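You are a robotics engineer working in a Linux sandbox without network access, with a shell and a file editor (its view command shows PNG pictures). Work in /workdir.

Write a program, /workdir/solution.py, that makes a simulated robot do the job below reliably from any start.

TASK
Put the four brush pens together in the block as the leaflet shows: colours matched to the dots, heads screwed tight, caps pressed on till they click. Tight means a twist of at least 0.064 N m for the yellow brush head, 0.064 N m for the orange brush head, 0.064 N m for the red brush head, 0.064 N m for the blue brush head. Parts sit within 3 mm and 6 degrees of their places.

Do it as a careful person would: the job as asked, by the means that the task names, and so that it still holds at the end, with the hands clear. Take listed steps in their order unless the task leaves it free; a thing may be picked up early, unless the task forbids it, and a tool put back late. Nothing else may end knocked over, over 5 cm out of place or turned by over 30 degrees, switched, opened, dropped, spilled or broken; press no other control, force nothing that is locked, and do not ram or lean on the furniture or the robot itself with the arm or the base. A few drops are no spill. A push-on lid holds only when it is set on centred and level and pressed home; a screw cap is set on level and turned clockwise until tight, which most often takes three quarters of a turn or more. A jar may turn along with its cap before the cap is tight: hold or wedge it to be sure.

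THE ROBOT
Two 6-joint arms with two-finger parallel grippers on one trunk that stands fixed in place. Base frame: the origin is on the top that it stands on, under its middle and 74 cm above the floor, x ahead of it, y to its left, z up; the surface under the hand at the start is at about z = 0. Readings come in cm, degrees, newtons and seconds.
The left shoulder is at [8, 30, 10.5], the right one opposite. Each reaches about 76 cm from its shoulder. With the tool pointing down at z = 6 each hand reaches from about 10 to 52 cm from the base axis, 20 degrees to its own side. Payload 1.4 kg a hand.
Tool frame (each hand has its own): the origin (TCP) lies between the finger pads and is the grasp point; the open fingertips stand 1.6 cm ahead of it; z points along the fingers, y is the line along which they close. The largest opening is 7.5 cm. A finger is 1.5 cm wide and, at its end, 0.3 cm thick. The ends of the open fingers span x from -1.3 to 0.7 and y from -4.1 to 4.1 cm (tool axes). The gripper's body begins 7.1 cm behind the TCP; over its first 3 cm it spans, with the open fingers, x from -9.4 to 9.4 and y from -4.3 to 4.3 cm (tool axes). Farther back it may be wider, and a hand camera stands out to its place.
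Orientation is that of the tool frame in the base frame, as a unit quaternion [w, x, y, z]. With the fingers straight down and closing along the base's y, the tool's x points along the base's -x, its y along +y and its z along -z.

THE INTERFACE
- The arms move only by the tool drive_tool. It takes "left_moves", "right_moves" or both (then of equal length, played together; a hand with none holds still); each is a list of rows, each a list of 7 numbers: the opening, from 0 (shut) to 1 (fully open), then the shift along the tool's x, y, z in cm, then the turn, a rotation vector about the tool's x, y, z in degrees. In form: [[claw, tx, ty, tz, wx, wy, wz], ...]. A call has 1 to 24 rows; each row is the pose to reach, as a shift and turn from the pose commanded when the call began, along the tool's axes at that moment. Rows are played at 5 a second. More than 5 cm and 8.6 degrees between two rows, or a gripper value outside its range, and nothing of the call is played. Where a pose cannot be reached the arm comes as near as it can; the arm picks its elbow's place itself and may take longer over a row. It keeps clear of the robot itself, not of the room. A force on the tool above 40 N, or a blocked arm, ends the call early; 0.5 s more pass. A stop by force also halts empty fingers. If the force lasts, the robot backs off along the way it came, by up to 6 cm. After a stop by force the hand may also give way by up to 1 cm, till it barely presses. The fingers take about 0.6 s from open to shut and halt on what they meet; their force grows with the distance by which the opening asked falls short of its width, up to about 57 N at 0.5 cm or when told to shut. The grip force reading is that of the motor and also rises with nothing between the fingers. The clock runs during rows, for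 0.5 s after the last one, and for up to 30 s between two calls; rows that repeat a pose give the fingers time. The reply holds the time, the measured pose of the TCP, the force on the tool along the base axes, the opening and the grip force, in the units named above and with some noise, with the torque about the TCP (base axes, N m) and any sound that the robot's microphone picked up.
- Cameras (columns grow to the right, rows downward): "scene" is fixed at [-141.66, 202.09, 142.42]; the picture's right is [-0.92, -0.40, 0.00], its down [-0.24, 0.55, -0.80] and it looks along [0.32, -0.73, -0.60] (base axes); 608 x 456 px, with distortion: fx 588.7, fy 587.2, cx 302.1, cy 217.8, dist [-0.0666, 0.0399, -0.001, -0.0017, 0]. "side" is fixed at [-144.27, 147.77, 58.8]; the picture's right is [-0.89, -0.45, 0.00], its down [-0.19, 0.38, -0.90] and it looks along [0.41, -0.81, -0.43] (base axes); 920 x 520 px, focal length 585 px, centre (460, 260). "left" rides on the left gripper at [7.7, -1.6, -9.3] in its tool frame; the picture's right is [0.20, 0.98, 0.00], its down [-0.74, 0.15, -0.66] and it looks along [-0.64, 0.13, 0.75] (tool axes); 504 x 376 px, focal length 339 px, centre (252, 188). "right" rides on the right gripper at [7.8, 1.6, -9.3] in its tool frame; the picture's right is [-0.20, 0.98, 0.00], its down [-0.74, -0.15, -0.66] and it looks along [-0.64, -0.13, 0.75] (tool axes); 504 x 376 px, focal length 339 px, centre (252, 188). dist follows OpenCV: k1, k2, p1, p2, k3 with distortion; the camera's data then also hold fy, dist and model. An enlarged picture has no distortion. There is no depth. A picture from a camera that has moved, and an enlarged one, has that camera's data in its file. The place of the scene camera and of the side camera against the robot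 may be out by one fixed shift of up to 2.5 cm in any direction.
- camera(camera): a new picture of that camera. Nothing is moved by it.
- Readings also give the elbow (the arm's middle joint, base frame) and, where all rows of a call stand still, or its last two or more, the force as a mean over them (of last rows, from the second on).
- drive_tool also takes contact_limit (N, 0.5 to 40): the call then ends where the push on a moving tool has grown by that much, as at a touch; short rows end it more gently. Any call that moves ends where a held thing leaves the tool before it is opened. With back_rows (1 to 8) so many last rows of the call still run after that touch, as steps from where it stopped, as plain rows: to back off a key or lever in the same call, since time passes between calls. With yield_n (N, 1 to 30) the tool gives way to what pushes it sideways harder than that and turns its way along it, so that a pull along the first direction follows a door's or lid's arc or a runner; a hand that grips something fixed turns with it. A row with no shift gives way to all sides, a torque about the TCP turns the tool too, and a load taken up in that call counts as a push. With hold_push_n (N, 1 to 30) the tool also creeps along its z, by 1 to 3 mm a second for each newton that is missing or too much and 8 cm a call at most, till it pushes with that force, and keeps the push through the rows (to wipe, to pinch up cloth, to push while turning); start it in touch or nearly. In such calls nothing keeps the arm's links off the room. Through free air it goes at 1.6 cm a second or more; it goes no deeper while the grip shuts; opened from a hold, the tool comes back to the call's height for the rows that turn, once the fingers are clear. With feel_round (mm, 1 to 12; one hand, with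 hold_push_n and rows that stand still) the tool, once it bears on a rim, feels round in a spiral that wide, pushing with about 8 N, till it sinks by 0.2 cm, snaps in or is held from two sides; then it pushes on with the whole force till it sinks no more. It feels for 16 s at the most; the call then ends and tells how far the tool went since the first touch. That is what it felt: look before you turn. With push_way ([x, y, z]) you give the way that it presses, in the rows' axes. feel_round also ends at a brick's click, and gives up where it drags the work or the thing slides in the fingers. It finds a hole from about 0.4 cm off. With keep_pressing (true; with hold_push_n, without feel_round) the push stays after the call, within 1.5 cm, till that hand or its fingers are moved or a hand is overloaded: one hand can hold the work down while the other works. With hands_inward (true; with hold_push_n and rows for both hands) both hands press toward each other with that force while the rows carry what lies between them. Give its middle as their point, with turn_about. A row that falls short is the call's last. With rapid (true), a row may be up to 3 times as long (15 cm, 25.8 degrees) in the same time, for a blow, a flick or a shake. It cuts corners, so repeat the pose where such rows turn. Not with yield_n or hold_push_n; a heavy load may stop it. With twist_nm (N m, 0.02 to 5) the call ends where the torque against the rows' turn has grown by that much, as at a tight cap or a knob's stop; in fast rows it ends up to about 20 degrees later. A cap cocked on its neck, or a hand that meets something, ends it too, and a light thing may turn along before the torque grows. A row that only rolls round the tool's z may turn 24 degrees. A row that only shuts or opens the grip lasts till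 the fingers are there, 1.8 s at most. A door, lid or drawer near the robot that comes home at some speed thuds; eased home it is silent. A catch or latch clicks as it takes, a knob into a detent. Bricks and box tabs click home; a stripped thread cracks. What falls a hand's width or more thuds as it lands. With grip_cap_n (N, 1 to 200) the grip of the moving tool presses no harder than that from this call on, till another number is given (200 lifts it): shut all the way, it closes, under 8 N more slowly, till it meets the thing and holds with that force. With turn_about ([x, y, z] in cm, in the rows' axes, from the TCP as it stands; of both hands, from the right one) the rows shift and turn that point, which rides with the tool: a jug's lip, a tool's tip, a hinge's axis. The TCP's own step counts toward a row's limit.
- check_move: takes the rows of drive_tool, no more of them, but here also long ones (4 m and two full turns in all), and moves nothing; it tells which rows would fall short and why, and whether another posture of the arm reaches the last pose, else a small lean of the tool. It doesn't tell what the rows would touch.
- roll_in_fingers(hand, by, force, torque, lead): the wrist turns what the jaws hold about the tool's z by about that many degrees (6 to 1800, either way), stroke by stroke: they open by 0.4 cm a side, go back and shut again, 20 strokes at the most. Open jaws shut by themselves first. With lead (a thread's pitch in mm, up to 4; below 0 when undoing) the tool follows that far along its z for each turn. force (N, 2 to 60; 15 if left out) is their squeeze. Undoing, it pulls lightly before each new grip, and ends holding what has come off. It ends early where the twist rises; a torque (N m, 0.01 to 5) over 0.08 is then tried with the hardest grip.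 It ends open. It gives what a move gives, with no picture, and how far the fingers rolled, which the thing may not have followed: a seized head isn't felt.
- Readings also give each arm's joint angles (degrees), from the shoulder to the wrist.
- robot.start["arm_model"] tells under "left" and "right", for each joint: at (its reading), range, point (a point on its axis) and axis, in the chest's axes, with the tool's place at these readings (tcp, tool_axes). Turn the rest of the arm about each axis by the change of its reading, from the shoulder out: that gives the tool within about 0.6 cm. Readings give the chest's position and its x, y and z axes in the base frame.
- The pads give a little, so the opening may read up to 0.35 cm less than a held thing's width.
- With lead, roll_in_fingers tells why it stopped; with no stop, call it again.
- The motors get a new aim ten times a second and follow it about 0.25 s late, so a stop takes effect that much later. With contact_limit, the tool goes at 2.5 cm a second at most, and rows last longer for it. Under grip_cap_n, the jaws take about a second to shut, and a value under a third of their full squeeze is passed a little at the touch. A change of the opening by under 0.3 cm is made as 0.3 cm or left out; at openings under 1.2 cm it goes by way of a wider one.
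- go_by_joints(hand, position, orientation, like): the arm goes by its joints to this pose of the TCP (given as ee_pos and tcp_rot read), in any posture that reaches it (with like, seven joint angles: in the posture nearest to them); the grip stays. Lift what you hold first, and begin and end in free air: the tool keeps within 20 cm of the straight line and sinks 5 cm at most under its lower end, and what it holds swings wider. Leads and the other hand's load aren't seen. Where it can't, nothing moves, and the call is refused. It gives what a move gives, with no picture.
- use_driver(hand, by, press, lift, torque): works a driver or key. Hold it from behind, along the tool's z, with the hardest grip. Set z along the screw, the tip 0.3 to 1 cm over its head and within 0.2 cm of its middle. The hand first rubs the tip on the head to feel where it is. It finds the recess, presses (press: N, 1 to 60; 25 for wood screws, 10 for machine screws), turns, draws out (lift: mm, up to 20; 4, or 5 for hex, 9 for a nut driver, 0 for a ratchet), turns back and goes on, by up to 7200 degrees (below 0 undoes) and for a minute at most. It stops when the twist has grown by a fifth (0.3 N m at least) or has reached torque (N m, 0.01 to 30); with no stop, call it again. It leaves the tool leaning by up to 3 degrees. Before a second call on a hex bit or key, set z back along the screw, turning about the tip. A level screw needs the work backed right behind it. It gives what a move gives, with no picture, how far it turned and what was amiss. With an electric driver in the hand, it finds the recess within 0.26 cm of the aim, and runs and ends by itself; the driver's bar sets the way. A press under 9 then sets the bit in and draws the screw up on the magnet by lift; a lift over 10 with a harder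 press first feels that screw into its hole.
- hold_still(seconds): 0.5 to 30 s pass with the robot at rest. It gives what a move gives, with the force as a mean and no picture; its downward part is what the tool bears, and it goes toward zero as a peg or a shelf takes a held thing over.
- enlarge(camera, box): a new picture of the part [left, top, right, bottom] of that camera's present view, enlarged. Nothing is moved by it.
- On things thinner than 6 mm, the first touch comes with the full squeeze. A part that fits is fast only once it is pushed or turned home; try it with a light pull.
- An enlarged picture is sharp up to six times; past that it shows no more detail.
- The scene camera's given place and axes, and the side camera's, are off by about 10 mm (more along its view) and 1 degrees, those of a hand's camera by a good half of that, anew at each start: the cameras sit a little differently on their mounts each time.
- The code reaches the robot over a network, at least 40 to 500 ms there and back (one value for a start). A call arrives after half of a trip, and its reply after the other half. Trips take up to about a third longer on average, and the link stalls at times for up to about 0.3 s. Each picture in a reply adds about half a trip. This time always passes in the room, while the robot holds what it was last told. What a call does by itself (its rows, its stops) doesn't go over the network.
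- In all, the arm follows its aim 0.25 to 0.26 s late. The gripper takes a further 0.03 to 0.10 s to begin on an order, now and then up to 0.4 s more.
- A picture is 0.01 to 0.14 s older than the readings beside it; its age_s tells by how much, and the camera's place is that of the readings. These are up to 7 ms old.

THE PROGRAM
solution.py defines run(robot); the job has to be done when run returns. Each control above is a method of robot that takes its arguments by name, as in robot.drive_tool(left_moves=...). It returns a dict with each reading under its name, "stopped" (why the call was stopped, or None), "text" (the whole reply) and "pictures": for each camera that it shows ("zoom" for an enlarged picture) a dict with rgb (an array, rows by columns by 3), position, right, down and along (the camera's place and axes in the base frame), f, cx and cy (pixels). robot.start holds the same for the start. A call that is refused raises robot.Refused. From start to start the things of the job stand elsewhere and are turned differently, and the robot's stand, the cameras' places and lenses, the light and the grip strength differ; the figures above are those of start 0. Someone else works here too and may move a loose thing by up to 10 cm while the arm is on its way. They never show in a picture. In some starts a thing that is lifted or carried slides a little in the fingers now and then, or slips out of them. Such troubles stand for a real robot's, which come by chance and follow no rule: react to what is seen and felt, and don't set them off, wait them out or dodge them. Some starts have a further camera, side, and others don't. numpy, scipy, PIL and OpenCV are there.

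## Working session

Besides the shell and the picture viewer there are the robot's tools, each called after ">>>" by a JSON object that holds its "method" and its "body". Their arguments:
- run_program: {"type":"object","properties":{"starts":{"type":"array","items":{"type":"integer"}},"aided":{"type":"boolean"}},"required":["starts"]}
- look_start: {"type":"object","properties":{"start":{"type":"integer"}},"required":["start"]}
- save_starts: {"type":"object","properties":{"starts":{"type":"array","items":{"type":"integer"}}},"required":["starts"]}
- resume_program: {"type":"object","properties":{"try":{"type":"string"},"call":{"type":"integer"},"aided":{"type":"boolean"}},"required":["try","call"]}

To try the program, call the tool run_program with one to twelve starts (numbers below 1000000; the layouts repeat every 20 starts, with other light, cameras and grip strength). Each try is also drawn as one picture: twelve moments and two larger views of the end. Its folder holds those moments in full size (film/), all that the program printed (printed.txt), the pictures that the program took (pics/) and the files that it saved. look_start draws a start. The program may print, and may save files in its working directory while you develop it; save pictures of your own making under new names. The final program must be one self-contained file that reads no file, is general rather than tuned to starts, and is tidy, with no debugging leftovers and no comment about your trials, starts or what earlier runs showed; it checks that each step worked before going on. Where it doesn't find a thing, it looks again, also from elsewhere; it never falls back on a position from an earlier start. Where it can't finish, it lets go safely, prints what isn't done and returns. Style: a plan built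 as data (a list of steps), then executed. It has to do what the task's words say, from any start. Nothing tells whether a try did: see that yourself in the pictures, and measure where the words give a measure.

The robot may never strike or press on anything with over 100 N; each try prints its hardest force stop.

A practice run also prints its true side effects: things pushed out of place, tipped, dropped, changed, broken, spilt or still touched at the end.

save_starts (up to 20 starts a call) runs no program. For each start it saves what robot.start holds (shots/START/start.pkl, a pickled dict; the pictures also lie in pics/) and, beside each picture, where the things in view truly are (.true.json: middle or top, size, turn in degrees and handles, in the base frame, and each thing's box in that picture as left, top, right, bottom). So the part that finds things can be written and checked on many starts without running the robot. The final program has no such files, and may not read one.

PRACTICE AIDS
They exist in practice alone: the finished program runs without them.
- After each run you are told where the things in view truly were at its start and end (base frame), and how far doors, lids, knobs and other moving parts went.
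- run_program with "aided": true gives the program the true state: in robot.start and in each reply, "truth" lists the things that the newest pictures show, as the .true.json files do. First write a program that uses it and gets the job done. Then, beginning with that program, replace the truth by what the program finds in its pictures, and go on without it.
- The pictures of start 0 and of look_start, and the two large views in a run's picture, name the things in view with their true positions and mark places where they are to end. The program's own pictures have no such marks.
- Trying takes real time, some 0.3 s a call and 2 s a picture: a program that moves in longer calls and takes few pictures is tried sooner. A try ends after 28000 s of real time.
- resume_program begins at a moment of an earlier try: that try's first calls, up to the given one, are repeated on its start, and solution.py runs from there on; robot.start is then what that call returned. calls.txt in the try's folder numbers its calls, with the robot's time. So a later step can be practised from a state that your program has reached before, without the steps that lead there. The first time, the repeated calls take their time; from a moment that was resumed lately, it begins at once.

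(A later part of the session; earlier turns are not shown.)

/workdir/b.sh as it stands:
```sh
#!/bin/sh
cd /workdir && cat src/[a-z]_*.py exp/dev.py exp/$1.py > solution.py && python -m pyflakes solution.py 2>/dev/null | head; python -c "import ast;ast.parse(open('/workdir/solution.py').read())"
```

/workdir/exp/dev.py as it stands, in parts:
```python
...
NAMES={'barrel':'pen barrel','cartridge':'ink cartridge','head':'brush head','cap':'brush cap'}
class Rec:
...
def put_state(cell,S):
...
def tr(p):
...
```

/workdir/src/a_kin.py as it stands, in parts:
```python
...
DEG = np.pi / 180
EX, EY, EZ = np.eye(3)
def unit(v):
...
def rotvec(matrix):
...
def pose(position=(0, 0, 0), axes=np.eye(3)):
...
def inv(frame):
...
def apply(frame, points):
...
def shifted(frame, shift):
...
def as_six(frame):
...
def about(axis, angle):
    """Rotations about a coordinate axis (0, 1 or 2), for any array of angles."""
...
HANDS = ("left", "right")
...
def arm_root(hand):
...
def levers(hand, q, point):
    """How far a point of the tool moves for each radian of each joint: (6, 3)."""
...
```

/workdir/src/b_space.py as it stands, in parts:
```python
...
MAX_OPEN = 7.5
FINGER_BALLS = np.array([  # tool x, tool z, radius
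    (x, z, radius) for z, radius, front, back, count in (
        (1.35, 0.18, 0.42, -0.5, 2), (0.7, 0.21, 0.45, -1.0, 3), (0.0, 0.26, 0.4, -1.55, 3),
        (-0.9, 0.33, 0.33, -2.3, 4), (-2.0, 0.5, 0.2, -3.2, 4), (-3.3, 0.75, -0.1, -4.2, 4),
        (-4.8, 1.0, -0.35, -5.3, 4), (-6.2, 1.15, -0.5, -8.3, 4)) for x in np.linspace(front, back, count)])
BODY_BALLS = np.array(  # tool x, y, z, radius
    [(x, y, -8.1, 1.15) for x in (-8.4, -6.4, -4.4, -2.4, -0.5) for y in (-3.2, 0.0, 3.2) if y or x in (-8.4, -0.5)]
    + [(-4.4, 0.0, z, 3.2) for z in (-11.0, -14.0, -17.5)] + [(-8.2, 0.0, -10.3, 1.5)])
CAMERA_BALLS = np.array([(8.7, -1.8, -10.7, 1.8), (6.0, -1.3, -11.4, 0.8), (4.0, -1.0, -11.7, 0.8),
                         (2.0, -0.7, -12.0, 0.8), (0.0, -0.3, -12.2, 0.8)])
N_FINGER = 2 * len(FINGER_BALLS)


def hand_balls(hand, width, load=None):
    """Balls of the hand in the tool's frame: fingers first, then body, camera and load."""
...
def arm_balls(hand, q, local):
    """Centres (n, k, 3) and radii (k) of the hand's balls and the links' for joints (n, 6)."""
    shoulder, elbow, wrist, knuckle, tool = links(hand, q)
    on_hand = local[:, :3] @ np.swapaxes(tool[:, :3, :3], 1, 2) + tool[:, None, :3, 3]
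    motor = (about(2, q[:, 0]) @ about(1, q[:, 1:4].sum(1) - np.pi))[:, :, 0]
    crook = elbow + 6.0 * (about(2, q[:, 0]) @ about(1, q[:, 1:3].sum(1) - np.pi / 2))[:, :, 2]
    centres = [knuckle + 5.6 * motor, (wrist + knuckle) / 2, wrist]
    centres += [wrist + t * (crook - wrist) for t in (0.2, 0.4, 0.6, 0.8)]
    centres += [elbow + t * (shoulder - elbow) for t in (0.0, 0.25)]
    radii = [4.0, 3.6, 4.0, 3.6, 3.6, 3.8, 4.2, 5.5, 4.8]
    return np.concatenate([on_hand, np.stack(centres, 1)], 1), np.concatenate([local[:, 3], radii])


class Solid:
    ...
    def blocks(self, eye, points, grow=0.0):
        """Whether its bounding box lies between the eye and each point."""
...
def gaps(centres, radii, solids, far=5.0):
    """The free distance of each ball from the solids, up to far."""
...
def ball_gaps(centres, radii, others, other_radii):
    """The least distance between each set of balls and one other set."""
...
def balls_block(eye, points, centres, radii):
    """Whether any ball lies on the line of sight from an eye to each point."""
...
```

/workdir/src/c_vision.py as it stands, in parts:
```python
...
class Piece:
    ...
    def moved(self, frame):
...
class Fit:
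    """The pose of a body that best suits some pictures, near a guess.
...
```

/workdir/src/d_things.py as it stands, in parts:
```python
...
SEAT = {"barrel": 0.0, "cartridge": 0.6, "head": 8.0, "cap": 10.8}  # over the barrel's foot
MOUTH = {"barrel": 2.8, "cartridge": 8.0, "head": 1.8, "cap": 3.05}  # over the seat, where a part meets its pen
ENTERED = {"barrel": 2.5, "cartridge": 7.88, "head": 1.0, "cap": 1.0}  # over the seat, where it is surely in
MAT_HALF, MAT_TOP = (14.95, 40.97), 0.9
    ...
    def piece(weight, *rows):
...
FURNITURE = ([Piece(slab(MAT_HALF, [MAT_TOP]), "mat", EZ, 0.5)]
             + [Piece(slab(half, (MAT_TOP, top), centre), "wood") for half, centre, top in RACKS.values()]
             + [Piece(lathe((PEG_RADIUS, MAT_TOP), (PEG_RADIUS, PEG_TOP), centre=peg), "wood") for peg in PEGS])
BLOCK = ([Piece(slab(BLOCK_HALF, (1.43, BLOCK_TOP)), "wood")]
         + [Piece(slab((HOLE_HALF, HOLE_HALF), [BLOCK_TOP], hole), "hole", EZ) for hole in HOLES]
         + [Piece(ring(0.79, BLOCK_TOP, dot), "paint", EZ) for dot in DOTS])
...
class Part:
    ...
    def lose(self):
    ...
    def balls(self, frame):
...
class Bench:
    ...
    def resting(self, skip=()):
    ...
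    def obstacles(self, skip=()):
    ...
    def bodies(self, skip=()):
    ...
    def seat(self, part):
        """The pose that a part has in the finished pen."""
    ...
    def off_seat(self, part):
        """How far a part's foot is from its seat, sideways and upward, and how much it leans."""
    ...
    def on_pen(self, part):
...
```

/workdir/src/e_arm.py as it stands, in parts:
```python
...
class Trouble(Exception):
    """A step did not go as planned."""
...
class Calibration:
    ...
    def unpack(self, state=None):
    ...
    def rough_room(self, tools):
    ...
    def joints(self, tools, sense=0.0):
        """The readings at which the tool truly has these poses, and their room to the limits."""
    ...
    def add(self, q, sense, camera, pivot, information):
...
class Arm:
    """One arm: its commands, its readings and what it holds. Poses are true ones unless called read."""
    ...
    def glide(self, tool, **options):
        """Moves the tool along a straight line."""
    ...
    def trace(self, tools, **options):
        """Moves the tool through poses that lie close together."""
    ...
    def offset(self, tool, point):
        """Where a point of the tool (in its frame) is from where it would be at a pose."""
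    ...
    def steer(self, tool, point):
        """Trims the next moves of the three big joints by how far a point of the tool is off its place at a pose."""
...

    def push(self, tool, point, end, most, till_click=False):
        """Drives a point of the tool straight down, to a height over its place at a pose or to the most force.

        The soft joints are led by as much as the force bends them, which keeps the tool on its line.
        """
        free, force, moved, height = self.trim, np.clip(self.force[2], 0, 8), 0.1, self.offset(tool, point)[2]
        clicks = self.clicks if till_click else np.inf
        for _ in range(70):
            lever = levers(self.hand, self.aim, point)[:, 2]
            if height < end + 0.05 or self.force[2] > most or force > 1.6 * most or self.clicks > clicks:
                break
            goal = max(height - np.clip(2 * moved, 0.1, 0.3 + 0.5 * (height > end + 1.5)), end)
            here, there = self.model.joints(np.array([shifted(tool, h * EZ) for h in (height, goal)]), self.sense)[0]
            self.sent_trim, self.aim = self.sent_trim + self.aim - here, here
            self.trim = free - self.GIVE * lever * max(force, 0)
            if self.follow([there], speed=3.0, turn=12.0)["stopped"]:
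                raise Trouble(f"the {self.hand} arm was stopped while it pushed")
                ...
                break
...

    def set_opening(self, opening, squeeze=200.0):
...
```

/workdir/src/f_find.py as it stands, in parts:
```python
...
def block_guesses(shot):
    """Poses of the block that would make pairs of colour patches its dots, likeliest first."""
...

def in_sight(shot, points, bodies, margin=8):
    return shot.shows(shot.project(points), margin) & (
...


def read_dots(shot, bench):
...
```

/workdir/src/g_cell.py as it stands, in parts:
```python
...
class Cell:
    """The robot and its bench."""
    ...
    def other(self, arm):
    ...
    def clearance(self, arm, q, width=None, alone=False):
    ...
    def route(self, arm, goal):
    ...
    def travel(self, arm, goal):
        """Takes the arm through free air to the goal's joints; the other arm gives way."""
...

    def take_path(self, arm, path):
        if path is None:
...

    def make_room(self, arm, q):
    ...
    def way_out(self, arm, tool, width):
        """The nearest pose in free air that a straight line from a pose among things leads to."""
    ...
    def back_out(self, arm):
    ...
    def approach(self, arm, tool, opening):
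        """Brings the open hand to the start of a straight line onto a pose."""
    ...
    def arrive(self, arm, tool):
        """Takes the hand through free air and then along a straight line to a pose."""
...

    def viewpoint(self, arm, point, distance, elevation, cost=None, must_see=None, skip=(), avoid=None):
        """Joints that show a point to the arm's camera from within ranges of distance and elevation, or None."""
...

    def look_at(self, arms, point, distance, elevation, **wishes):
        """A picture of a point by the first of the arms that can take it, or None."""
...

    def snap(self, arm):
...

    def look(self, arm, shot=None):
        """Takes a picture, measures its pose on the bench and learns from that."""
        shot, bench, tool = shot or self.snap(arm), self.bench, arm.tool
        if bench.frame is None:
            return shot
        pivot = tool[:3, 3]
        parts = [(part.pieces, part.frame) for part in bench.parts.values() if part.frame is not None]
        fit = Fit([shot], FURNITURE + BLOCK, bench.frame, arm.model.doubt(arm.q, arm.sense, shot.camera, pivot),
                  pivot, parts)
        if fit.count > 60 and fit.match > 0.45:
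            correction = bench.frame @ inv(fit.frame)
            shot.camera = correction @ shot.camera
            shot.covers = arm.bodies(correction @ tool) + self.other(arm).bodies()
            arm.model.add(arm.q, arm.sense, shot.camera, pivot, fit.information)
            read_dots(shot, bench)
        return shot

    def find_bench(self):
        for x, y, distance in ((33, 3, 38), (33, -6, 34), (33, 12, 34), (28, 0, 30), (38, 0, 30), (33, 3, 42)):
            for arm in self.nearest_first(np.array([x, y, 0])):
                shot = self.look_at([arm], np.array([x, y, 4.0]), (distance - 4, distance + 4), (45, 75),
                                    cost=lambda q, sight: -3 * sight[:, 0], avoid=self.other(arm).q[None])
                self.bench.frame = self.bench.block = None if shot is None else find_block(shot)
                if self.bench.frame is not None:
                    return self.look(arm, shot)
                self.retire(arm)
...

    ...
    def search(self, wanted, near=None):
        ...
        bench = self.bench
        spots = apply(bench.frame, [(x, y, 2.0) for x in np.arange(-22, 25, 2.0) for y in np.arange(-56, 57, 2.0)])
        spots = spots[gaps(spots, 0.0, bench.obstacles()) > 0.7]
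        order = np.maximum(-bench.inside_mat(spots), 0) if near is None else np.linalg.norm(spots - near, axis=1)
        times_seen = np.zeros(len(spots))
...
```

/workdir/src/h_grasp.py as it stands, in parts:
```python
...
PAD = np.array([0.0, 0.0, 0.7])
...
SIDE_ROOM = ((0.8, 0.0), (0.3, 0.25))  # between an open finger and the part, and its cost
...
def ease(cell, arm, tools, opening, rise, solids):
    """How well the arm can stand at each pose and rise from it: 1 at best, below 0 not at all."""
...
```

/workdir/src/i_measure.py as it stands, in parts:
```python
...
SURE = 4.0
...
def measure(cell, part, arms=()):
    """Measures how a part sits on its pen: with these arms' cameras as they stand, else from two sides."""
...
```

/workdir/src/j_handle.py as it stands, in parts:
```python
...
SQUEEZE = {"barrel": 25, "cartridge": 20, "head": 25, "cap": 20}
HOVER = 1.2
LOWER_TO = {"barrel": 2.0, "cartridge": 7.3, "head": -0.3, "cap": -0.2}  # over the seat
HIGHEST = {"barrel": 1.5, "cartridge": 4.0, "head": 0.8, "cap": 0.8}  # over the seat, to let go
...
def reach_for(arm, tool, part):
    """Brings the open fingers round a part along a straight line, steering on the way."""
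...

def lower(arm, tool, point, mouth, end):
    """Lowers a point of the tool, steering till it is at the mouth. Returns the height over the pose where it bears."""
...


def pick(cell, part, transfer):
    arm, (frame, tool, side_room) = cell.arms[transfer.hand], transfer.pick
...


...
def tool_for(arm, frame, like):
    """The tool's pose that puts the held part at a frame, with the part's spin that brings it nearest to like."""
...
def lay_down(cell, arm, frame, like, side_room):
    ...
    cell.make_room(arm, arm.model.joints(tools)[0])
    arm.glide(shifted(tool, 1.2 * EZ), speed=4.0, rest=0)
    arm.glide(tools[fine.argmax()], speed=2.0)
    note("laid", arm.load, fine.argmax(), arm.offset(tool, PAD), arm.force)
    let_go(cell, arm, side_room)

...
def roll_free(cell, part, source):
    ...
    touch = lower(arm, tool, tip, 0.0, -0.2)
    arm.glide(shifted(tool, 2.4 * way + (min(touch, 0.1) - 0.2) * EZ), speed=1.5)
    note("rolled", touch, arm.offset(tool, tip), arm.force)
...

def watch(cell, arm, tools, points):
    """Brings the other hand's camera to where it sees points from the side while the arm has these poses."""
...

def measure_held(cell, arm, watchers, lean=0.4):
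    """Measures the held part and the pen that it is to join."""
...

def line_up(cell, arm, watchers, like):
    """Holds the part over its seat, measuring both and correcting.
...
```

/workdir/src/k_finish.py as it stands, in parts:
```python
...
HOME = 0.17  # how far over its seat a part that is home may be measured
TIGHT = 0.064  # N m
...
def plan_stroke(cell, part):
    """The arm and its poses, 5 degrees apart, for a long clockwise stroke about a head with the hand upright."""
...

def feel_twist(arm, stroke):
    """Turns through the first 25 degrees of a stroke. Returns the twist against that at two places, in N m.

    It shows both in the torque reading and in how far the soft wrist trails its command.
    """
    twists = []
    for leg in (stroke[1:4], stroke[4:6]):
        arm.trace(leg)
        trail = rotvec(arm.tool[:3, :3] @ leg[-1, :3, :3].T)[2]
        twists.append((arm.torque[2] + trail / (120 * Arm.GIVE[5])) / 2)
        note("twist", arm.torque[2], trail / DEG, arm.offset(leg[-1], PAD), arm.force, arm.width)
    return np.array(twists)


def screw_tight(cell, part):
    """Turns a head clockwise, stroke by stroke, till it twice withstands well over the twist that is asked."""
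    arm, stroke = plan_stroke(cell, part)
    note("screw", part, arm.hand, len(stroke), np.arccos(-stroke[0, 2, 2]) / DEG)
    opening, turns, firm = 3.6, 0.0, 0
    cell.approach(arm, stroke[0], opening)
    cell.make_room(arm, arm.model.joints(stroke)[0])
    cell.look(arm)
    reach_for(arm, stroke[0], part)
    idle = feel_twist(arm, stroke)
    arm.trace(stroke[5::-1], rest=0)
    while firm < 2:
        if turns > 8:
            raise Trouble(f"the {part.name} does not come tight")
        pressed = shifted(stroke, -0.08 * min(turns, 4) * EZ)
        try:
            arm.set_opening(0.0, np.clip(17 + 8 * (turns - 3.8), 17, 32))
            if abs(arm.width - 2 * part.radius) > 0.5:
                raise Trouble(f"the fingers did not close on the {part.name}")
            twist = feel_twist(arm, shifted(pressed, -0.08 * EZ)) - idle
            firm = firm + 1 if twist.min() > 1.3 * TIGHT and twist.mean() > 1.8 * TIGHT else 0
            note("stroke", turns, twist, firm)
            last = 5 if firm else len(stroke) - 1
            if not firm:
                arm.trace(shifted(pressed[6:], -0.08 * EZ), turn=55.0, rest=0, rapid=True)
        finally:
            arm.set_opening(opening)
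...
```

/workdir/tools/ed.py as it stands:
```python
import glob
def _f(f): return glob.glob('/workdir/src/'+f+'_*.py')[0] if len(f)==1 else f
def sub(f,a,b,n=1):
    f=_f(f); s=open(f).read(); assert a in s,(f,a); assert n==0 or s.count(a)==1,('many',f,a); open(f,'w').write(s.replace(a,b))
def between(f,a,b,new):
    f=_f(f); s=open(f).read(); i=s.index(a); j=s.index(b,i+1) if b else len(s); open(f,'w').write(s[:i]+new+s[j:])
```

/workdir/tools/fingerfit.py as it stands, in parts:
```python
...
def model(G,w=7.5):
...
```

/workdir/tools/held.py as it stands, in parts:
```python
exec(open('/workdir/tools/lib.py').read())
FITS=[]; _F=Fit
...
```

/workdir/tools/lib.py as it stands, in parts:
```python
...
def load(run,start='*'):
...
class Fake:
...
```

```bash
cd /workdir && cat > /tmp/v2.py <<'E'
exec(open('/workdir/tools/lib.py').read())
for s in (0,5,6,7):
    for n,S in pickle.load(open(f'/tmp/w{s}.pkl','rb')).items():
        c=put_state(Cell(Fake(None,0)),S); other=[a for a in c.arms.values() if a.load][0]; arm=c.other(other); part=other.load; bench=c.bench
        mouth, goal = MOUTH[part.kind], bench.seat(part); tool = tool_for(other, goal, other.tool); over = shifted(tool, (mouth + HOVER) * EZ)
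        avoid=other.model.joints(np.array([over, tool, c.way_out(other, tool, 4.0)]))[0]; T=[apply(goal, (mouth + height) * EZ) for height in (0.1, 1.5)]; point=np.mean(T,0)
        n_,rng=30000,c.rng
        up = np.arcsin(rng.uniform(*np.sin(np.array((-10,60)) * DEG), n_))
        axes = about(2, rng.uniform(-np.pi, np.pi, n_)) @ about(1, np.pi / 2 + up) @ about(2, rng.uniform(-np.pi, np.pi, n_))
        sights = axes[:, :, 2]; eyes = point - sights * rng.uniform(12,38, (n_, 1))
        tools = pose(eyes, axes @ about(0, -rng.uniform(0, 20, n_) * DEG)@about(1,rng.uniform(-22,22,n_)*DEG)) @ inv(arm.model.unpack()[1])
        some = np.flatnonzero(arm.model.rough_room(tools) > 3 * DEG); q,room=arm.model.joints(tools[some]); eyes=eyes[some]
        O,R=other.balls(avoid); k=len(hand_balls('left',0))
        C=dict(room=room>3*DEG,clear=c.clearance(arm,q,MAX_OPEN,True)>2,apart=np.all([ball_gaps(*arm.balls(q,MAX_OPEN),o,R)>3.5 for o in O],0))
        pen=[p for p in bench.resting() if np.linalg.norm((p.middle-point)[:2])<2]
        C['solid']=~np.any([so.blocks(t,eyes) for t in T for so in bench.obstacles(pen)],0)
        for i,t in enumerate(T): C['hand%d'%i]=~balls_block(t,eyes,O[0,:k],R[:k]+.3)&~balls_block(t,eyes,O[0,-9:],R[-9:])
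        f=np.ones(len(q),bool); o=[]
        for k_,v in C.items(): f&=v; o.append('%s %d'%(k_,f.sum()))
        print(s,n,part.name,len(q),*o)
E
python /tmp/v2.py
```

```text
0 549 blue head 3268 room 3192 clear 2416 apart 169 solid 169 hand0 128 hand1 22
0 1266 red head 4038 room 3986 clear 1867 apart 334 solid 263 hand0 114 hand1 10
0 1476 yellow cap 3034 room 3006 clear 2273 apart 130 solid 130 hand0 101 hand1 15
5 667 blue head 3714 room 3670 clear 2514 apart 164 solid 163 hand0 97 hand1 3
5 1389 orange cap 2681 room 2661 clear 1883 apart 52 solid 51 hand0 36 hand1 1
5 97 red barrel 4598 room 4535 clear 1635 apart 550 solid 405 hand0 405 hand1 405
6 867 red head 3458 room 3308 clear 2061 apart 182 solid 177 hand0 122 hand1 7
6 925 yellow head 4008 room 3962 clear 1558 apart 342 solid 319 hand0 152 hand1 9
6 1916 orange head 4212 room 4177 clear 1813 apart 555 solid 415 hand0 267 hand1 23
6 2174 red cap 3042 room 2937 clear 1856 apart 170 solid 162 hand0 65 hand1 4
6 100 red barrel 4794 room 4752 clear 1636 apart 502 solid 393 hand0 393 hand1 393
7 2253 orange cap 2730 room 2719 clear 1789 apart 45 solid 44 hand0 38 hand1 24
7 101 red barrel 4628 room 4549 clear 1718 apart 581 solid 436 hand0 436 hand1 436
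```

```bash
cd /workdir && python - <<'E'
import sys; sys.path.insert(0,'tools')
from ed import *
between('g','    def viewpoint','    def look_at','''    def random_views(self, arm, point, distance, elevation, count):
        """Joints, and the camera's places, that show a point above the fingers from all sides within the ranges."""
        def angles(low, high):
            return self.rng.uniform(low, high, count) * DEG

        up = np.arcsin(self.rng.uniform(*np.sin(np.array(elevation) * DEG), count))
        axes = about(2, angles(-180, 180)) @ about(1, np.pi / 2 + up) @ about(2, angles(-180, 180))
        eyes = point - axes[:, :, 2] * self.rng.uniform(*distance, (count, 1))
        tools = pose(eyes, axes @ about(0, -angles(7, 16)) @ about(1, angles(-9, 9))) @ inv(arm.model.unpack()[1])
        some = np.flatnonzero(arm.model.rough_room(tools) > 3 * DEG)
        q, room = arm.model.joints(tools[some])
        return q[room > 3 * DEG], eyes[some][room > 3 * DEG]

    def viewpoint(self, arm, point, distance, elevation, cost=None, must_see=None, skip=(), avoid=None):
        """The cheapest joints that show a point to the arm's camera from within the ranges, or None.

        The other arm is taken to have the joints to avoid; without them it may have to give way.
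        """
        q, eyes = self.random_views(arm, point, distance, elevation, 10000)
        others, other_radii = self.other(arm).balls(avoid)
        body = np.r_[:N_HAND, -N_LINK:0]
        fine, hidden = np.ones(len(q), bool), np.zeros(len(q), bool)
        for target in [point] if must_see is None else must_see:
            hidden |= balls_block(target, eyes, others[0, body], 1.1 * other_radii[body])
            for solid in self.bench.obstacles(skip):
                if solid.distance(target) > 0.05:
                    fine &= ~solid.blocks(target, eyes)
        fine &= ~hidden | (avoid is None)
        q, eyes, hidden, second_best = q[fine], eyes[fine], hidden[fine], None
        order = np.argsort(np.abs(q - arm.q).max(1) + (cost(q, unit(point - eyes)) if cost else 0) + 50 * hidden)
        for first in range(0, len(order), 150):
            some = order[first:first + 150]
            some = some[self.clearance(arm, q[some], MAX_OPEN, alone=True) > (2.0 if len(arm.model.views) > 3 else 3.5)]
            if len(some) and second_best is None and avoid is None:
                second_best = q[some[0]]
            for centres in others:
                some = some[ball_gaps(*arm.balls(q[some], MAX_OPEN), centres, other_radii) > 3.2]
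            if len(some):
                return q[some[0]]
        return second_best

''')
sub('b','''N_FINGER = 2 * len(FINGER_BALLS)
''','''LINK_RADII = (4.0, 3.6, 4.0, 3.6, 3.6, 3.8, 4.2, 5.5, 4.8)
N_FINGER = 2 * len(FINGER_BALLS)
N_HAND, N_LINK = N_FINGER + len(BODY_BALLS) + len(CAMERA_BALLS), len(LINK_RADII)
''')
sub('b','''    radii = [4.0, 3.6, 4.0, 3.6, 3.6, 3.8, 4.2, 5.5, 4.8]
''','')
sub('b','[local[:, 3], radii]','[local[:, 3], LINK_RADII]')
between('j','def watch','def measure_held','''def watch(cell, arm, tools, mouth):
    """Brings the other hand's camera to where it sees a pen's mouth from the side while the arm has these poses."""
    watcher, middle = cell.other(arm), mouth + 0.8 * EZ
    own = unit((middle - (tools[0] @ arm.model.mount)[:3, 3]) * (1, 1, 0))
    pen = [part for part in cell.bench.resting() if np.linalg.norm((part.middle - middle)[:2]) < 2]
    points = mouth + [(0, 0, 0.2), (0, 0, 1.2), (1.1, 0, 0.5), (-1.1, 0, 0.5)]

    def cost(q, sight):
        return 3 * (unit(sight * (1, 1, 0)) @ own) ** 2 + (arm.tries > 1) * cell.rng.uniform(0, 2, len(q))

    for distance, elevation, count in (((15, 23), (15, 42), 4), ((14, 32), (0, 50), 4), ((13, 36), (-10, 55), 2),
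                                       ((13, 36), (-10, 40), 1), ((13, 42), (-10, 60), 1)):
        q = cell.viewpoint(watcher, middle, distance, elevation, cost, points[:count], pen,
                           arm.model.joints(np.array(tools))[0])
        if q is not None and cell.route(watcher, q) is not None:
            cell.travel(watcher, q)
            if watcher.opening < MAX_OPEN:
                watcher.set_opening(MAX_OPEN)
            return [watcher]
    return []


''')
E
sed -i 's/\[apply(goal, (mouth + height) \* EZ) for height in (0.1, 1.5)\]/apply(goal,mouth*EZ)/' /tmp/v.py; python /tmp/v.py
```

```text
0 549 blue head left [ 33. -12.] [ 0.87  0.05 -0.49] [array([ -1., -19.,  10.]), array([ -3., -20.,   9.])] 0.1
0 1266 red head right [33. -7.] [ 0.86 -0.44 -0.25] [array([10., 16., 13.]), array([10., 15., 13.])] 0.1
0 1476 yellow cap right [32.  5.] [ 0.69 -0.15 -0.7 ] [array([-3., 20.,  7.]), array([-7., 17., 12.])] 0.1
5 667 blue head right [35.  3.] [ 0.81 -0.32 -0.5 ] [array([-7., 18., 12.]), array([-6., 18., 11.])] 0.1
5 1389 orange cap right [36. 14.] [ 0.86 -0.1  -0.5 ] [array([-1., 19., 12.]), array([-1., 21.,  7.])] 0.2
5 97 red barrel left [36.  8.] [ 0.5  -0.06 -0.87] [array([  7., -25.,   8.]), array([  8., -20.,   8.])] 0.2
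6 867 red head right [32.  8.] [ 0.84 -0.19 -0.5 ] [array([-2., 21.,  7.]), array([-1., 21., 10.])] 0.1
6 925 yellow head left [31. 19.] [ 0.82  0.52 -0.26] [array([  8., -27.,   7.]), array([ 12., -29.,   2.])] 0.2
6 1916 orange head left [31. 13.] [ 0.83  0.26 -0.5 ] [array([ 10., -16.,  13.]), array([ -4., -18.,  13.])] 0.1
6 2174 red cap right [32.  8.] [ 0.93 -0.21 -0.29] [array([ 3., 18., 11.]), array([ 3., 19., 13.])] 0.1
6 100 red barrel left [32.  8.] [ 0.5   0.02 -0.87] [array([-18., -10.,   8.]), array([ 12., -18.,  23.])] 0.2
7 2253 orange cap right [36. 14.] [ 0.86 -0.07 -0.5 ] [array([ 2., 18., 11.]), array([-0., 19., 12.])] 0.3
7 101 red barrel left [35.  9.] [ 0.5  -0.04 -0.87] [array([  7., -20.,  10.]), array([-10., -19.,   8.])] 0.1
```

```bash
cd /workdir && python - <<'E'
import sys; sys.path.insert(0,'tools')
from ed import *
sub('d','''ENTERED = {''','''RIM = {"barrel": 2.8, "cartridge": 8.0, "head": 0.6, "cap": 1.17}  # over the seat, where it may be caught
ENTERED = {''')
sub('e','''    def push(self,''','''    def feel_in(self, tool, point, rim, widest):
        """Leans a point of the tool lightly on a rim, and circles ever wider till it sinks past that.

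        The rim is a height over the point's place at a pose.
        """
        free, lever = self.trim, levers(self.hand, self.aim, point)[:, 2]
        self.trim = free - self.GIVE * lever * np.clip(0.55 / (self.GIVE @ lever ** 2), 1.4, 6.0)
        stopped, turn = self.glide(shifted(tool, rim * EZ), speed=1.6)["stopped"], np.linspace(0, 1, 13)[1:, None]
        first = height = self.offset(tool, point)[2]
        note("feel", self.load, 0.0, self.offset(tool, point), self.force)
        for radius in np.arange(0.1, widest, 0.06):
            if stopped or height < np.clip(first, rim, rim + 0.2) - 0.2:
                break
            spiral = (radius + 0.06 * turn) * (np.cos(2 * np.pi * turn) * EX + np.sin(2 * np.pi * turn) * EY)
            stopped = self.trace(pose(spiral + rim * EZ) @ tool, speed=2.5, rest=0)["stopped"]
            height = self.offset(tool, point)[2]
            note("feel", self.load, radius, self.offset(tool, point), self.force)
        if stopped:
            raise Trouble(f"the {self.hand} arm was stopped while it felt its way")
        self.trim = free
        self.glide(shifted(tool, (height - 0.2) * EZ), speed=3.0)

    def push(self,''')
between('j','LOWER_TO = ','HIGHEST','')
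between('j','def lower','def pick','''def lower(arm, tool, point, touch, end):
    """Lowers a point of the tool in steps, steering till it may touch. Returns the height at which it stops.

    All heights are over the point's place at a pose.
    """
    free, start = arm.force[2], arm.offset(tool, point)[2]
    for height in np.linspace(start, end, max(int((start - end) / 0.38), 0) + 2)[1:]:
        step = shifted(tool, height * EZ)
        if arm.glide(step, speed=2.0)["stopped"]:
            raise Trouble(f"the {arm.hand} arm was stopped on its way down")
        short = arm.offset(step, point)[2]
        note("lower", height, arm.offset(step, point), arm.force, free)
        if short > 0.38 or (short > 0.12 and arm.force[2] > free + 5):
            break
        if height > touch + 0.1:
            arm.steer(step, point)
            free = arm.force[2]
    return arm.offset(tool, point)[2]


''')
sub('j','''    arm.glide(shifted(tool, 1.2 * EZ), speed=4.0, rest=0)
    arm.glide(tools[fine.argmax()], speed=2.0)
''','''    arm.glide(shifted(tool, HOVER * EZ), speed=4.0)
    lower(arm, tools[fine.argmax()], PAD, 0.3, 0.0)
''')
sub('j','(min(touch, 0.1) - 0.2)','(min(touch, 0.1) - 0.45)')
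between('j','def line_up','def take','''def tool_at_seat(cell, arm, like):
    """The tool's pose that has the held part upright at its seat, under the pen's rim."""
    rim = RIM[arm.load.kind] * EZ
    return tool_for(arm, pose(apply(cell.bench.seat(arm.load), rim) - rim, cell.bench.block[:3, :3]), like)


def line_up(cell, arm, watchers, like):
    """Holds the part over its seat, measuring both and correcting.

    Returns the tool's pose at the seat, and how far over the seat the fingers can bring the part.
    """
    part = arm.load
    heights = np.arange(0, HIGHEST[part.kind], 0.1)
    for _ in range(4):
        measure_held(cell, arm, watchers)
        tool = tool_at_seat(cell, arm, like)
        fine = ease(cell, arm, pose(heights[:, None] * EZ) @ tool, arm.width, 0.0, cell.bench.obstacles()) > 0
        if not fine.any():
            raise Trouble(f"the {part.name} has turned in the fingers")
        over = shifted(tool, (MOUTH[part.kind] + HOVER) * EZ)
        change = as_six(inv(part.frame) @ over @ arm.grip)
        note("line up", part, change / np.repeat([1, DEG], 3), heights[fine.argmax()])
        arm.glide(over, speed=4.0, turn=20.0)
        if np.linalg.norm(change[:3]) < 0.7 and np.linalg.norm(change[3:]) < 4 * DEG:
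            return tool, heights[fine.argmax()] + 0.1
    raise Trouble(f"the {part.name} does not stay in line")


def pass_rim(cell, arm, watchers, tool):
    """Works the lined-up part lightly past the rim that guards its seat. True if it is seen to have got there.

    A cartridge is a push fit from the rim on, so it only has to sit centred.
    """
    part, rim = arm.load, RIM[arm.load.kind]
    if lower(arm, tool, arm.grip[:3, 3], rim, rim + 0.25) > rim + 0.7:
        return False
    for widest in (0.0, 0.0) if part.kind == "cartridge" else (0.45, 0.65):
        arm.feel_in(tool_at_seat(cell, arm, tool), arm.grip[:3, 3], rim, widest)
        measure_held(cell, arm, watchers, 1.2)
        aside, over, _ = cell.bench.off_seat(part)
        note("reached", part, aside, over)
        if over < rim - 0.15 or (part.kind == "cartridge" and aside < 0.17):
            return aside < 0.5
    return False


def set_on(cell, arm, like):
    """Sets the held part into or onto its place in the block and lets it go."""
    part, bench = arm.load, cell.bench
    tool, hover = tool_at_seat(cell, arm, like), (MOUTH[part.kind] + HOVER) * EZ
    arm.tries += 1
    cell.arrive(arm, shifted(tool, hover))
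    watchers = watch(cell, arm, [shifted(tool, hover), tool, cell.way_out(arm, tool, 4.0)],
                     apply(bench.seat(part), MOUTH[part.kind] * EZ))
    for tries_left in (2, 1, 0):
        tool, lowest = line_up(cell, arm, watchers, tool)
        passed = pass_rim(cell, arm, watchers, tool)
        if passed and part.kind != "head":
            arm.set_opening(0.0, max(SQUEEZE[part.kind], 1.4 * PUSH[part.kind]))
            arm.push(tool, apply(arm.grip, apply(inv(arm.grip), PAD) * EZ), lowest, PUSH[part.kind])
        if bench.on_pen(part) and (passed or not tries_left):
            let_go(cell, arm, SIDE_ROOM[0][0])
            return measure(cell, part, [arm] + watchers)
        if part.kind == "cap" and bench.off_seat(part)[1] > MOUTH["cap"] - 0.4:
            part.sureness = min(part.sureness, SURE) - 3
        arm.glide(shifted(tool, hover), speed=3.0)
    raise Trouble(f"the {part.name} does not go in")


''')
sub('j','HOVER = 1.2\n','PUSH = {"barrel": 20, "cartridge": 28, "cap": 2}\nHOVER = 1.2\n')
between('k','def feel_twist',None,'''def feel_twist(arm, stroke):
    """Turns through a stroke. Returns the twist against that in N m, as a mean over four stops near its end.

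    It shows both in the torque reading and in how far the soft wrist trails its command.
    """
    twists = []
    for leg in np.split(stroke[1:], (-6, -4, -2)):
        if arm.trace(leg, turn=55.0, rapid=len(leg) > 2)["stopped"]:
            raise Trouble(f"the {arm.hand} arm was stopped while it turned")
        trail = rotvec(arm.tool[:3, :3] @ leg[-1, :3, :3].T)[2]
        twists.append((arm.torque[2], trail / (120 * Arm.GIVE[5])))
    note("twist", np.ravel(twists), arm.offset(stroke[-1], PAD), arm.force, arm.width)
    return np.mean(twists)


def screw_tight(cell, part):
    """Turns a head clockwise, stroke by stroke, till it has three times withstood well over the twist asked.

    The fingers then slip on it, which spares the thread; they squeeze harder only if that takes long.
    """
    arm, stroke = plan_stroke(cell, part)
    note("screw", part, arm.hand, len(stroke), np.arccos(-stroke[0, 2, 2]) / DEG)
    opening, turns, firm = 3.6, 0.0, 0
    cell.approach(arm, stroke[0], opening)
    cell.make_room(arm, arm.model.joints(stroke)[0])
    cell.look(arm)
    reach_for(arm, stroke[0], part)
    idle = feel_twist(arm, stroke)
    while firm < 3:
        if turns > 8:
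            raise Trouble(f"the {part.name} does not come tight")
        lowered = shifted(stroke, -0.08 * min(turns, 4) * EZ)
        arm.trace(lowered[::-1], turn=75.0, rapid=True)
        try:
            arm.set_opening(0.0, np.clip(22 + 10 * (turns - 4.2), 22, 42))
            if abs(arm.width - 2 * part.radius) > 0.5:
                part.lose()
                raise Trouble(f"the fingers did not close on the {part.name}")
            twist = feel_twist(arm, shifted(lowered, -0.08 * EZ)) - idle
        finally:
            arm.set_opening(opening)
        turns += (len(stroke) - 1) * 5 / 360
        firm = firm + 1 if twist > 1.3 * TIGHT else firm * (twist > 0.6 * TIGHT)
        note("stroke", turns, twist, firm)
    cell.back_out(arm)
    part.frame = cell.bench.seat(part)
    measure(cell, part)
    if cell.bench.off_seat(part)[1] > (1.5 if turns > 3 else 1.0) * HOME:
        raise Trouble(f"the {part.name} is stuck on its thread")
''')
between('g','    def look(self','    def find_bench','''    def look(self, arm, shot=None):
        """Takes a picture, measures its pose on the bench and learns from that."""
        shot, bench, tool = shot or self.snap(arm), self.bench, arm.tool
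        if bench.frame is None:
            return shot
        pivot = tool[:3, 3]
        doubt = arm.model.doubt(arm.q, arm.sense, shot.camera, pivot)
        parts = [(part.pieces, part.frame) for part in bench.parts.values() if part.frame is not None]
        block = [piece.moved(inv(bench.frame) @ bench.block) for piece in BLOCK]
        fit = Fit([shot], FURNITURE + block, bench.frame, doubt, pivot, parts)
        block_in_doubt = fit.match < 0.75 and arm.model.fingers is not None
        if block_in_doubt:
            note("poor look", arm.hand, fit.match, fit.count)
            fit = Fit([shot], FURNITURE, bench.frame, doubt, pivot, parts + [(BLOCK, bench.block)])
        if fit.count > 60 and fit.match > 0.45:
            correction = bench.frame @ inv(fit.frame)
            shot.camera = correction @ shot.camera
            shot.covers = arm.bodies(correction @ tool) + self.other(arm).bodies()
            arm.model.add(arm.q, arm.sense, shot.camera, pivot, fit.information)
            read_dots(shot, bench)
        if block_in_doubt and follow_block(shot, bench):
            raise Trouble("the block has been moved")
        return shot

''')
sub('f','''def in_sight(''','''def follow_block(shot, bench):
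    """Moves the block, with what stands in it, to where a picture clearly shows it instead. True if it did."""
    def fit(guess, shift, turn):
        level = pose(guess[:3, 3] * (1, 1, 0), guess[:3, :3])
        parts = [(part.pieces, level @ inv(bench.block) @ part.frame if part.mounted else part.frame)
                 for part in bench.parts.values() if part.frame is not None]
        return Fit([shot], BLOCK, level, np.diag((shift, shift, 0, 0, 0, turn * DEG))[:, (0, 1, 5)], others=parts)

    unmoved = fit(bench.block, 0.05, 0.2)
    if unmoved.seen < 0.3 or unmoved.match > 0.55:
        return False
    best = max((fit(guess, 0.6, 4.0) for guess in [bench.block] + block_guesses(shot)), key=lambda each: each.count)
    note("block?", unmoved.match, unmoved.seen, best.match, best.count, as_six(inv(bench.block) @ best.frame))
    if best.match < 0.8 or best.count < 120:
        return False
    for part in (part for part in bench.resting() if part.mounted):
        part.frame = best.frame @ inv(bench.block) @ part.frame
    bench.block = best.frame
    return True


def in_sight(''')
sub('g','''        spots = apply(bench.frame, [(x, y, 2.0) for x in np.arange(-22, 25, 2.0) for y in np.arange(-56, 57, 2.0)])
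        spots = spots[gaps(spots, 0.0, bench.obstacles()) > 0.7]
''','''        spots = apply(bench.frame, [(x, y, 2.0) for x in np.arange(-30, 33, 2.0) for y in np.arange(-60, 71, 2.0)])
        spots = spots[gaps(spots, 0.0, bench.obstacles()) > 0.7]
        spots = spots[np.min([np.linalg.norm(spots - arm_root(hand), axis=1) for hand in HANDS], 0) < 62]
''')
E
cat > exp/full.py <<'E'
_run,_Cell=run,Cell
_let_go=let_go; TESTED=[]
class Stop(BaseException): pass
_note=note; SEEN=collections.Counter()
def rel(p):
    a,b=(Rec.me.truth.get(p.colour+' '+NAMES[k]) for k in (p.kind,'barrel'))
    if not(a and b): return ''
    return 'T%s y%d t%d/%d'%(np.array(a['centre'])-(b['centre'] if a is not b else [*a['centre'][:2],6.4])-[0,0,SEAT[p.kind]+p.length/2-4.3],a['yaw'],a['tilt'],b['tilt'])
def note(*a):
    if a[0] in('feel','reached','released','lifted'): a=(*a,rel(a[1]))
    _note(*a)
    if a[0]=='TROUBLE': SEEN['n']+=1
    if a[0] in('TROUBLE','STEP') and (Rec.me.t>CAP or SEEN['n']>25): raise Stop()
_print=print
def print(*a,**k):
    if not k:
        SEEN[a[0]]+=1
        if SEEN[a[0]]>1: return
        a=(a[0][:500 if 'File' in a[0] else 90],)
    _print(*a,**k)
CAP=3500
def let_go(cell,arm,room):
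    p=arm.load
    if p.kind=='head' and cell.bench.on_pen(p) and not TESTED and Rec.me.truth and int(os.getcwd().split('start')[-1])%3==0:
        TESTED.append(1); t=arm.tool; arm.glide(shifted(t,1.2*EZ),speed=2.0); note('lifted',p,tr(cell.bench.pen(p)[0]),arm.force)
        tool=tool_at_seat(cell,arm,t); lower(arm,tool,arm.grip[:3,3],.6,.85); arm.feel_in(tool,arm.grip[:3,3],.6,.65)
    _let_go(cell,arm,room); note('released',p)
def run(robot):
    global Cell
    robot=Rec(robot); cell=robot.cell=_Cell(robot); Cell=lambda r: cell
    try: _run(robot)
    except Stop: print('CAPPED')
    except Exception: note(traceback.format_exc()); print(traceback.format_exc()[-500:])
    import resource; note('END',resource.getrusage(0).ru_maxrss//1000)
E
./b.sh full; cat tools/plantest.py | head -30; df -h /workdir | tail -1; du -sh runs
```

```text
exec(open('/workdir/tools/lib.py').read())
import time
def layouts():
    out={}
    for s in sorted(map(int,os.listdir('/workdir/shots'))):
        T=out.setdefault(s%20,{})
        for f in glob.glob(f'/workdir/shots/{s}/pics/*.true.json'):
            for t in json.load(open(f))['things']: T[t['name']]=t
    return out
class R: start=pickle.load(open('/workdir/shots/0/start.pkl','rb'))
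def layout_cell(s,T):
    c=Cell(R); b=c.bench; b.frame=b.block=BOARDS[s]; b.dot_votes=np.eye(4)
    for p in b.parts.values():
        t=T.get(p.colour+' '+NAMES[p.kind]); p.frame=true_frame(t,p.kind) if t else pose([0,0,-20])
    return c
def plan_view(c,p,txt,half=9,n=250):
    g=np.linspace(half,-half,n); X=np.stack(np.meshgrid(g,g,indexing='ij')+(np.zeros((n,n)),),-1)+p.middle*(1,1,0); im=np.zeros((n,n,3),np.uint8)
    for z,v in ((.5,40),(1.0,70),(1.9,110),(3.2,160),(4.6,200),(8,255)): im[gaps(X+z*EZ,0.,c.bench.obstacles([p])+c.bench.ground())<0]=v
    im[gaps(X+p.middle[2]*EZ,0.,p.solids())<0]=(0,0,255); cv2.putText(im,txt,(3,14),0,.5,(0,255,0)); return im
class Done(Exception): pass
def boom(*a,**k): raise Done()
NOTES=[]
def note(*a): NOTES.append(a)
if __name__=='__main__':
  ims=[]; Arm.set_opening=boom; Cell.approach=boom
  for s,T in sorted(layouts().items()):
    if sys.argv[1:] and str(s) not in sys.argv[1:]: continue
    c=layout_cell(s,T); b=c.bench; t0=time.time(); o=[]
    def plan(p,more=()):
        txt=''
/dev/vda        252G  2.8G   79G   4% /
1.2G	runs
```

```bash
cd /workdir && sed -i 's/"cartridge": 28, "cap": 2}/"cartridge": 28, "cap": 4}/' src/j_handle.py && ./b.sh full && (python tools/plantest.py 0 1 2 3 4 5 6 7 8 9 > /tmp/p1 & python tools/plantest.py 10 11 12 13 14 15 16 17 18 19 > /tmp/p2; wait; cat /tmp/p1 /tmp/p2 | cut -c1-220)
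```

```text
0 early red cap l6>l8 l9 l9 l9 l9 | r9 r9 r9 r9 | l7 r4 l8>r7 l8 | r3 r9 l8 r9 | 2
1 l9 l9 l9 l9 | r9 r9 r9 r9 | r8>l8 l8 l8 l6 | r9 r3 l8 r3 | 2
2 l9 l9 l9 l9 | r9 r9 r9 r9 | l4 r6 l8 l6 | r9^ r9 r9 r9 | 1
3 l9 l9 l9 l9 | r9 r9 r9 r9 | r5 r5 l8 r6 | r5 r9 r9 | 1
4 l9 l9 l9 l9 | l9 r9 r9 r9 | l9 l7 l9 l9 | r7 r9 r9 Rr5 | 3
5 l9 l9 l9 l9 | l9 r9 l9 r9 | Rl2 l9 Rl3>l9 Rl6>l9 | l4 r6 l9 r6>r9 | 9
6 l9 l9 l9 l9 | l9 r9 r9 r9 | l9 l7 l5 l6 | r7 r9 r9 r8 | 2
7 l9 l9 l9 l9 | l9 r9 l9 r9 | l8>r9 l8>r9 l8>r9 l8 | Rr5>l9 r6 Rr5 r9 | 6
8 l9 l9 l9 l9 | r9 r9 r9 r9 | Rl4>r9 l5 r4 l7 |(25,6) r9 r9 r5 | 4
9 l9 l9 l9 l9 | r9 r9 r9 r9 | l5 l7 l9 Rl4 | r9 | 3
10 l9 l9 l9 l9 | r9 r9 r9 r9 | l5>r7 l5>l8 l6 Rl3 | r7 l3>l8 r9 | 6
11 l9 l9 l9 l9 | l9 l8 l9 r9 | l8 l7 Rl3 l7 | r7>l9 r9 l5 r9 | 3
12 l9 l9 l9 l9 | r9 r9 r9 r9 | l4 l4 l2 r6 | r5 r6>r8 r9 | 3
13 l9 l9 l9 l9 | r9 r9 r9 r9 | l3 l9 Rl5 | | 3
14 l9 l9 l9 l9 | r9 r9 r9 r9 | l8 l4 l5>l9 l9 | r7 r9 l5 r6>l8 | 3
15 l9 l9 l9 l9 | r9 r9 r9 r9 | Rl6>r8 l3 Rl6 l8 | r8 r9 r8 r9 | 5
16 early red cap Rl2>l7 l9 l9 l9 l9 | r9 r9 r9 r9 | l8 l8 l7 l5 | r9 r6 l8 r9 | 4
17 l9 l9 l9 l9 | r9 r9 r9 r9 | l9 l6 r3 l9 | r9 Rr2 r9 | 4
18 l9 l9 l9 l9 | r9 r9 r9 r9 | l9 l7 l8 l8 | r9^ r6>l8 | 2
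19 l9 l9 l9 l9 | r9 r9 r9 r9 | l3>l9 l7 l7 l9 | r9 r10^ r5 r9 | 3
```

```bash
cd /workdir && ls && wc -l src/*.py exp/*.py && cat b.sh && cat exp/full.py
```

```text
b.sh
exp
n.sh
pics
runs
shots
solution.py
src
start0
tools
view
   159 src/a_kin.py
   123 src/b_space.py
   297 src/c_vision.py
   222 src/d_things.py
   279 src/e_arm.py
   138 src/f_find.py
   278 src/g_cell.py
   135 src/h_grasp.py
   169 src/i_measure.py
   294 src/j_handle.py
   120 src/k_finish.py
    89 src/l_plan.py
    35 exp/common.py
    57 exp/dev.py
    15 exp/e1.py
    21 exp/e2.py
    39 exp/e3.py
    25 exp/e4.py
    10 exp/e5.py
     8 exp/e6.py
    12 exp/e7.py
    19 exp/e8.py
    28 exp/e9.py
    34 exp/full.py
  2606 total
#!/bin/sh
cd /workdir && cat src/[a-z]_*.py exp/dev.py exp/$1.py > solution.py && python -m pyflakes solution.py 2>/dev/null | head; python -c "import ast;ast.parse(open('/workdir/solution.py').read())"
_run,_Cell=run,Cell
_let_go=let_go; TESTED=[]
class Stop(BaseException): pass
_note=note; SEEN=collections.Counter()
def rel(p):
    a,b=(Rec.me.truth.get(p.colour+' '+NAMES[k]) for k in (p.kind,'barrel'))
    if not(a and b): return ''
    return 'T%s y%d t%d/%d'%(np.array(a['centre'])-(b['centre'] if a is not b else [*a['centre'][:2],6.4])-[0,0,SEAT[p.kind]+p.length/2-4.3],a['yaw'],a['tilt'],b['tilt'])
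def note(*a):
    if a[0] in('feel','reached','released','lifted'): a=(*a,rel(a[1]))
    _note(*a)
    if a[0]=='TROUBLE': SEEN['n']+=1
    if a[0] in('TROUBLE','STEP') and (Rec.me.t>CAP or SEEN['n']>25): raise Stop()
_print=print
def print(*a,**k):
    if not k:
        SEEN[a[0]]+=1
        if SEEN[a[0]]>1: return
        a=(a[0][:500 if 'File' in a[0] else 90],)
    _print(*a,**k)
CAP=3500
def let_go(cell,arm,room):
    p=arm.load
    if p.kind=='head' and cell.bench.on_pen(p) and not TESTED and Rec.me.truth and int(os.getcwd().split('start')[-1])%3==0:
        TESTED.append(1); t=arm.tool; arm.glide(shifted(t,1.2*EZ),speed=2.0); note('lifted',p,tr(cell.bench.pen(p)[0]),arm.force)
        tool=tool_at_seat(cell,arm,t); lower(arm,tool,arm.grip[:3,3],.6,.85); arm.feel_in(tool,arm.grip[:3,3],.6,.65)
    _let_go(cell,arm,room); note('released',p)
def run(robot):
    global Cell
    robot=Rec(robot); cell=robot.cell=_Cell(robot); Cell=lambda r: cell
    try: _run(robot)
    except Stop: print('CAPPED')
    except Exception: note(traceback.format_exc()); print(traceback.format_exc()[-500:])
    import resource; note('END',resource.getrusage(0).ru_maxrss//1000)
```

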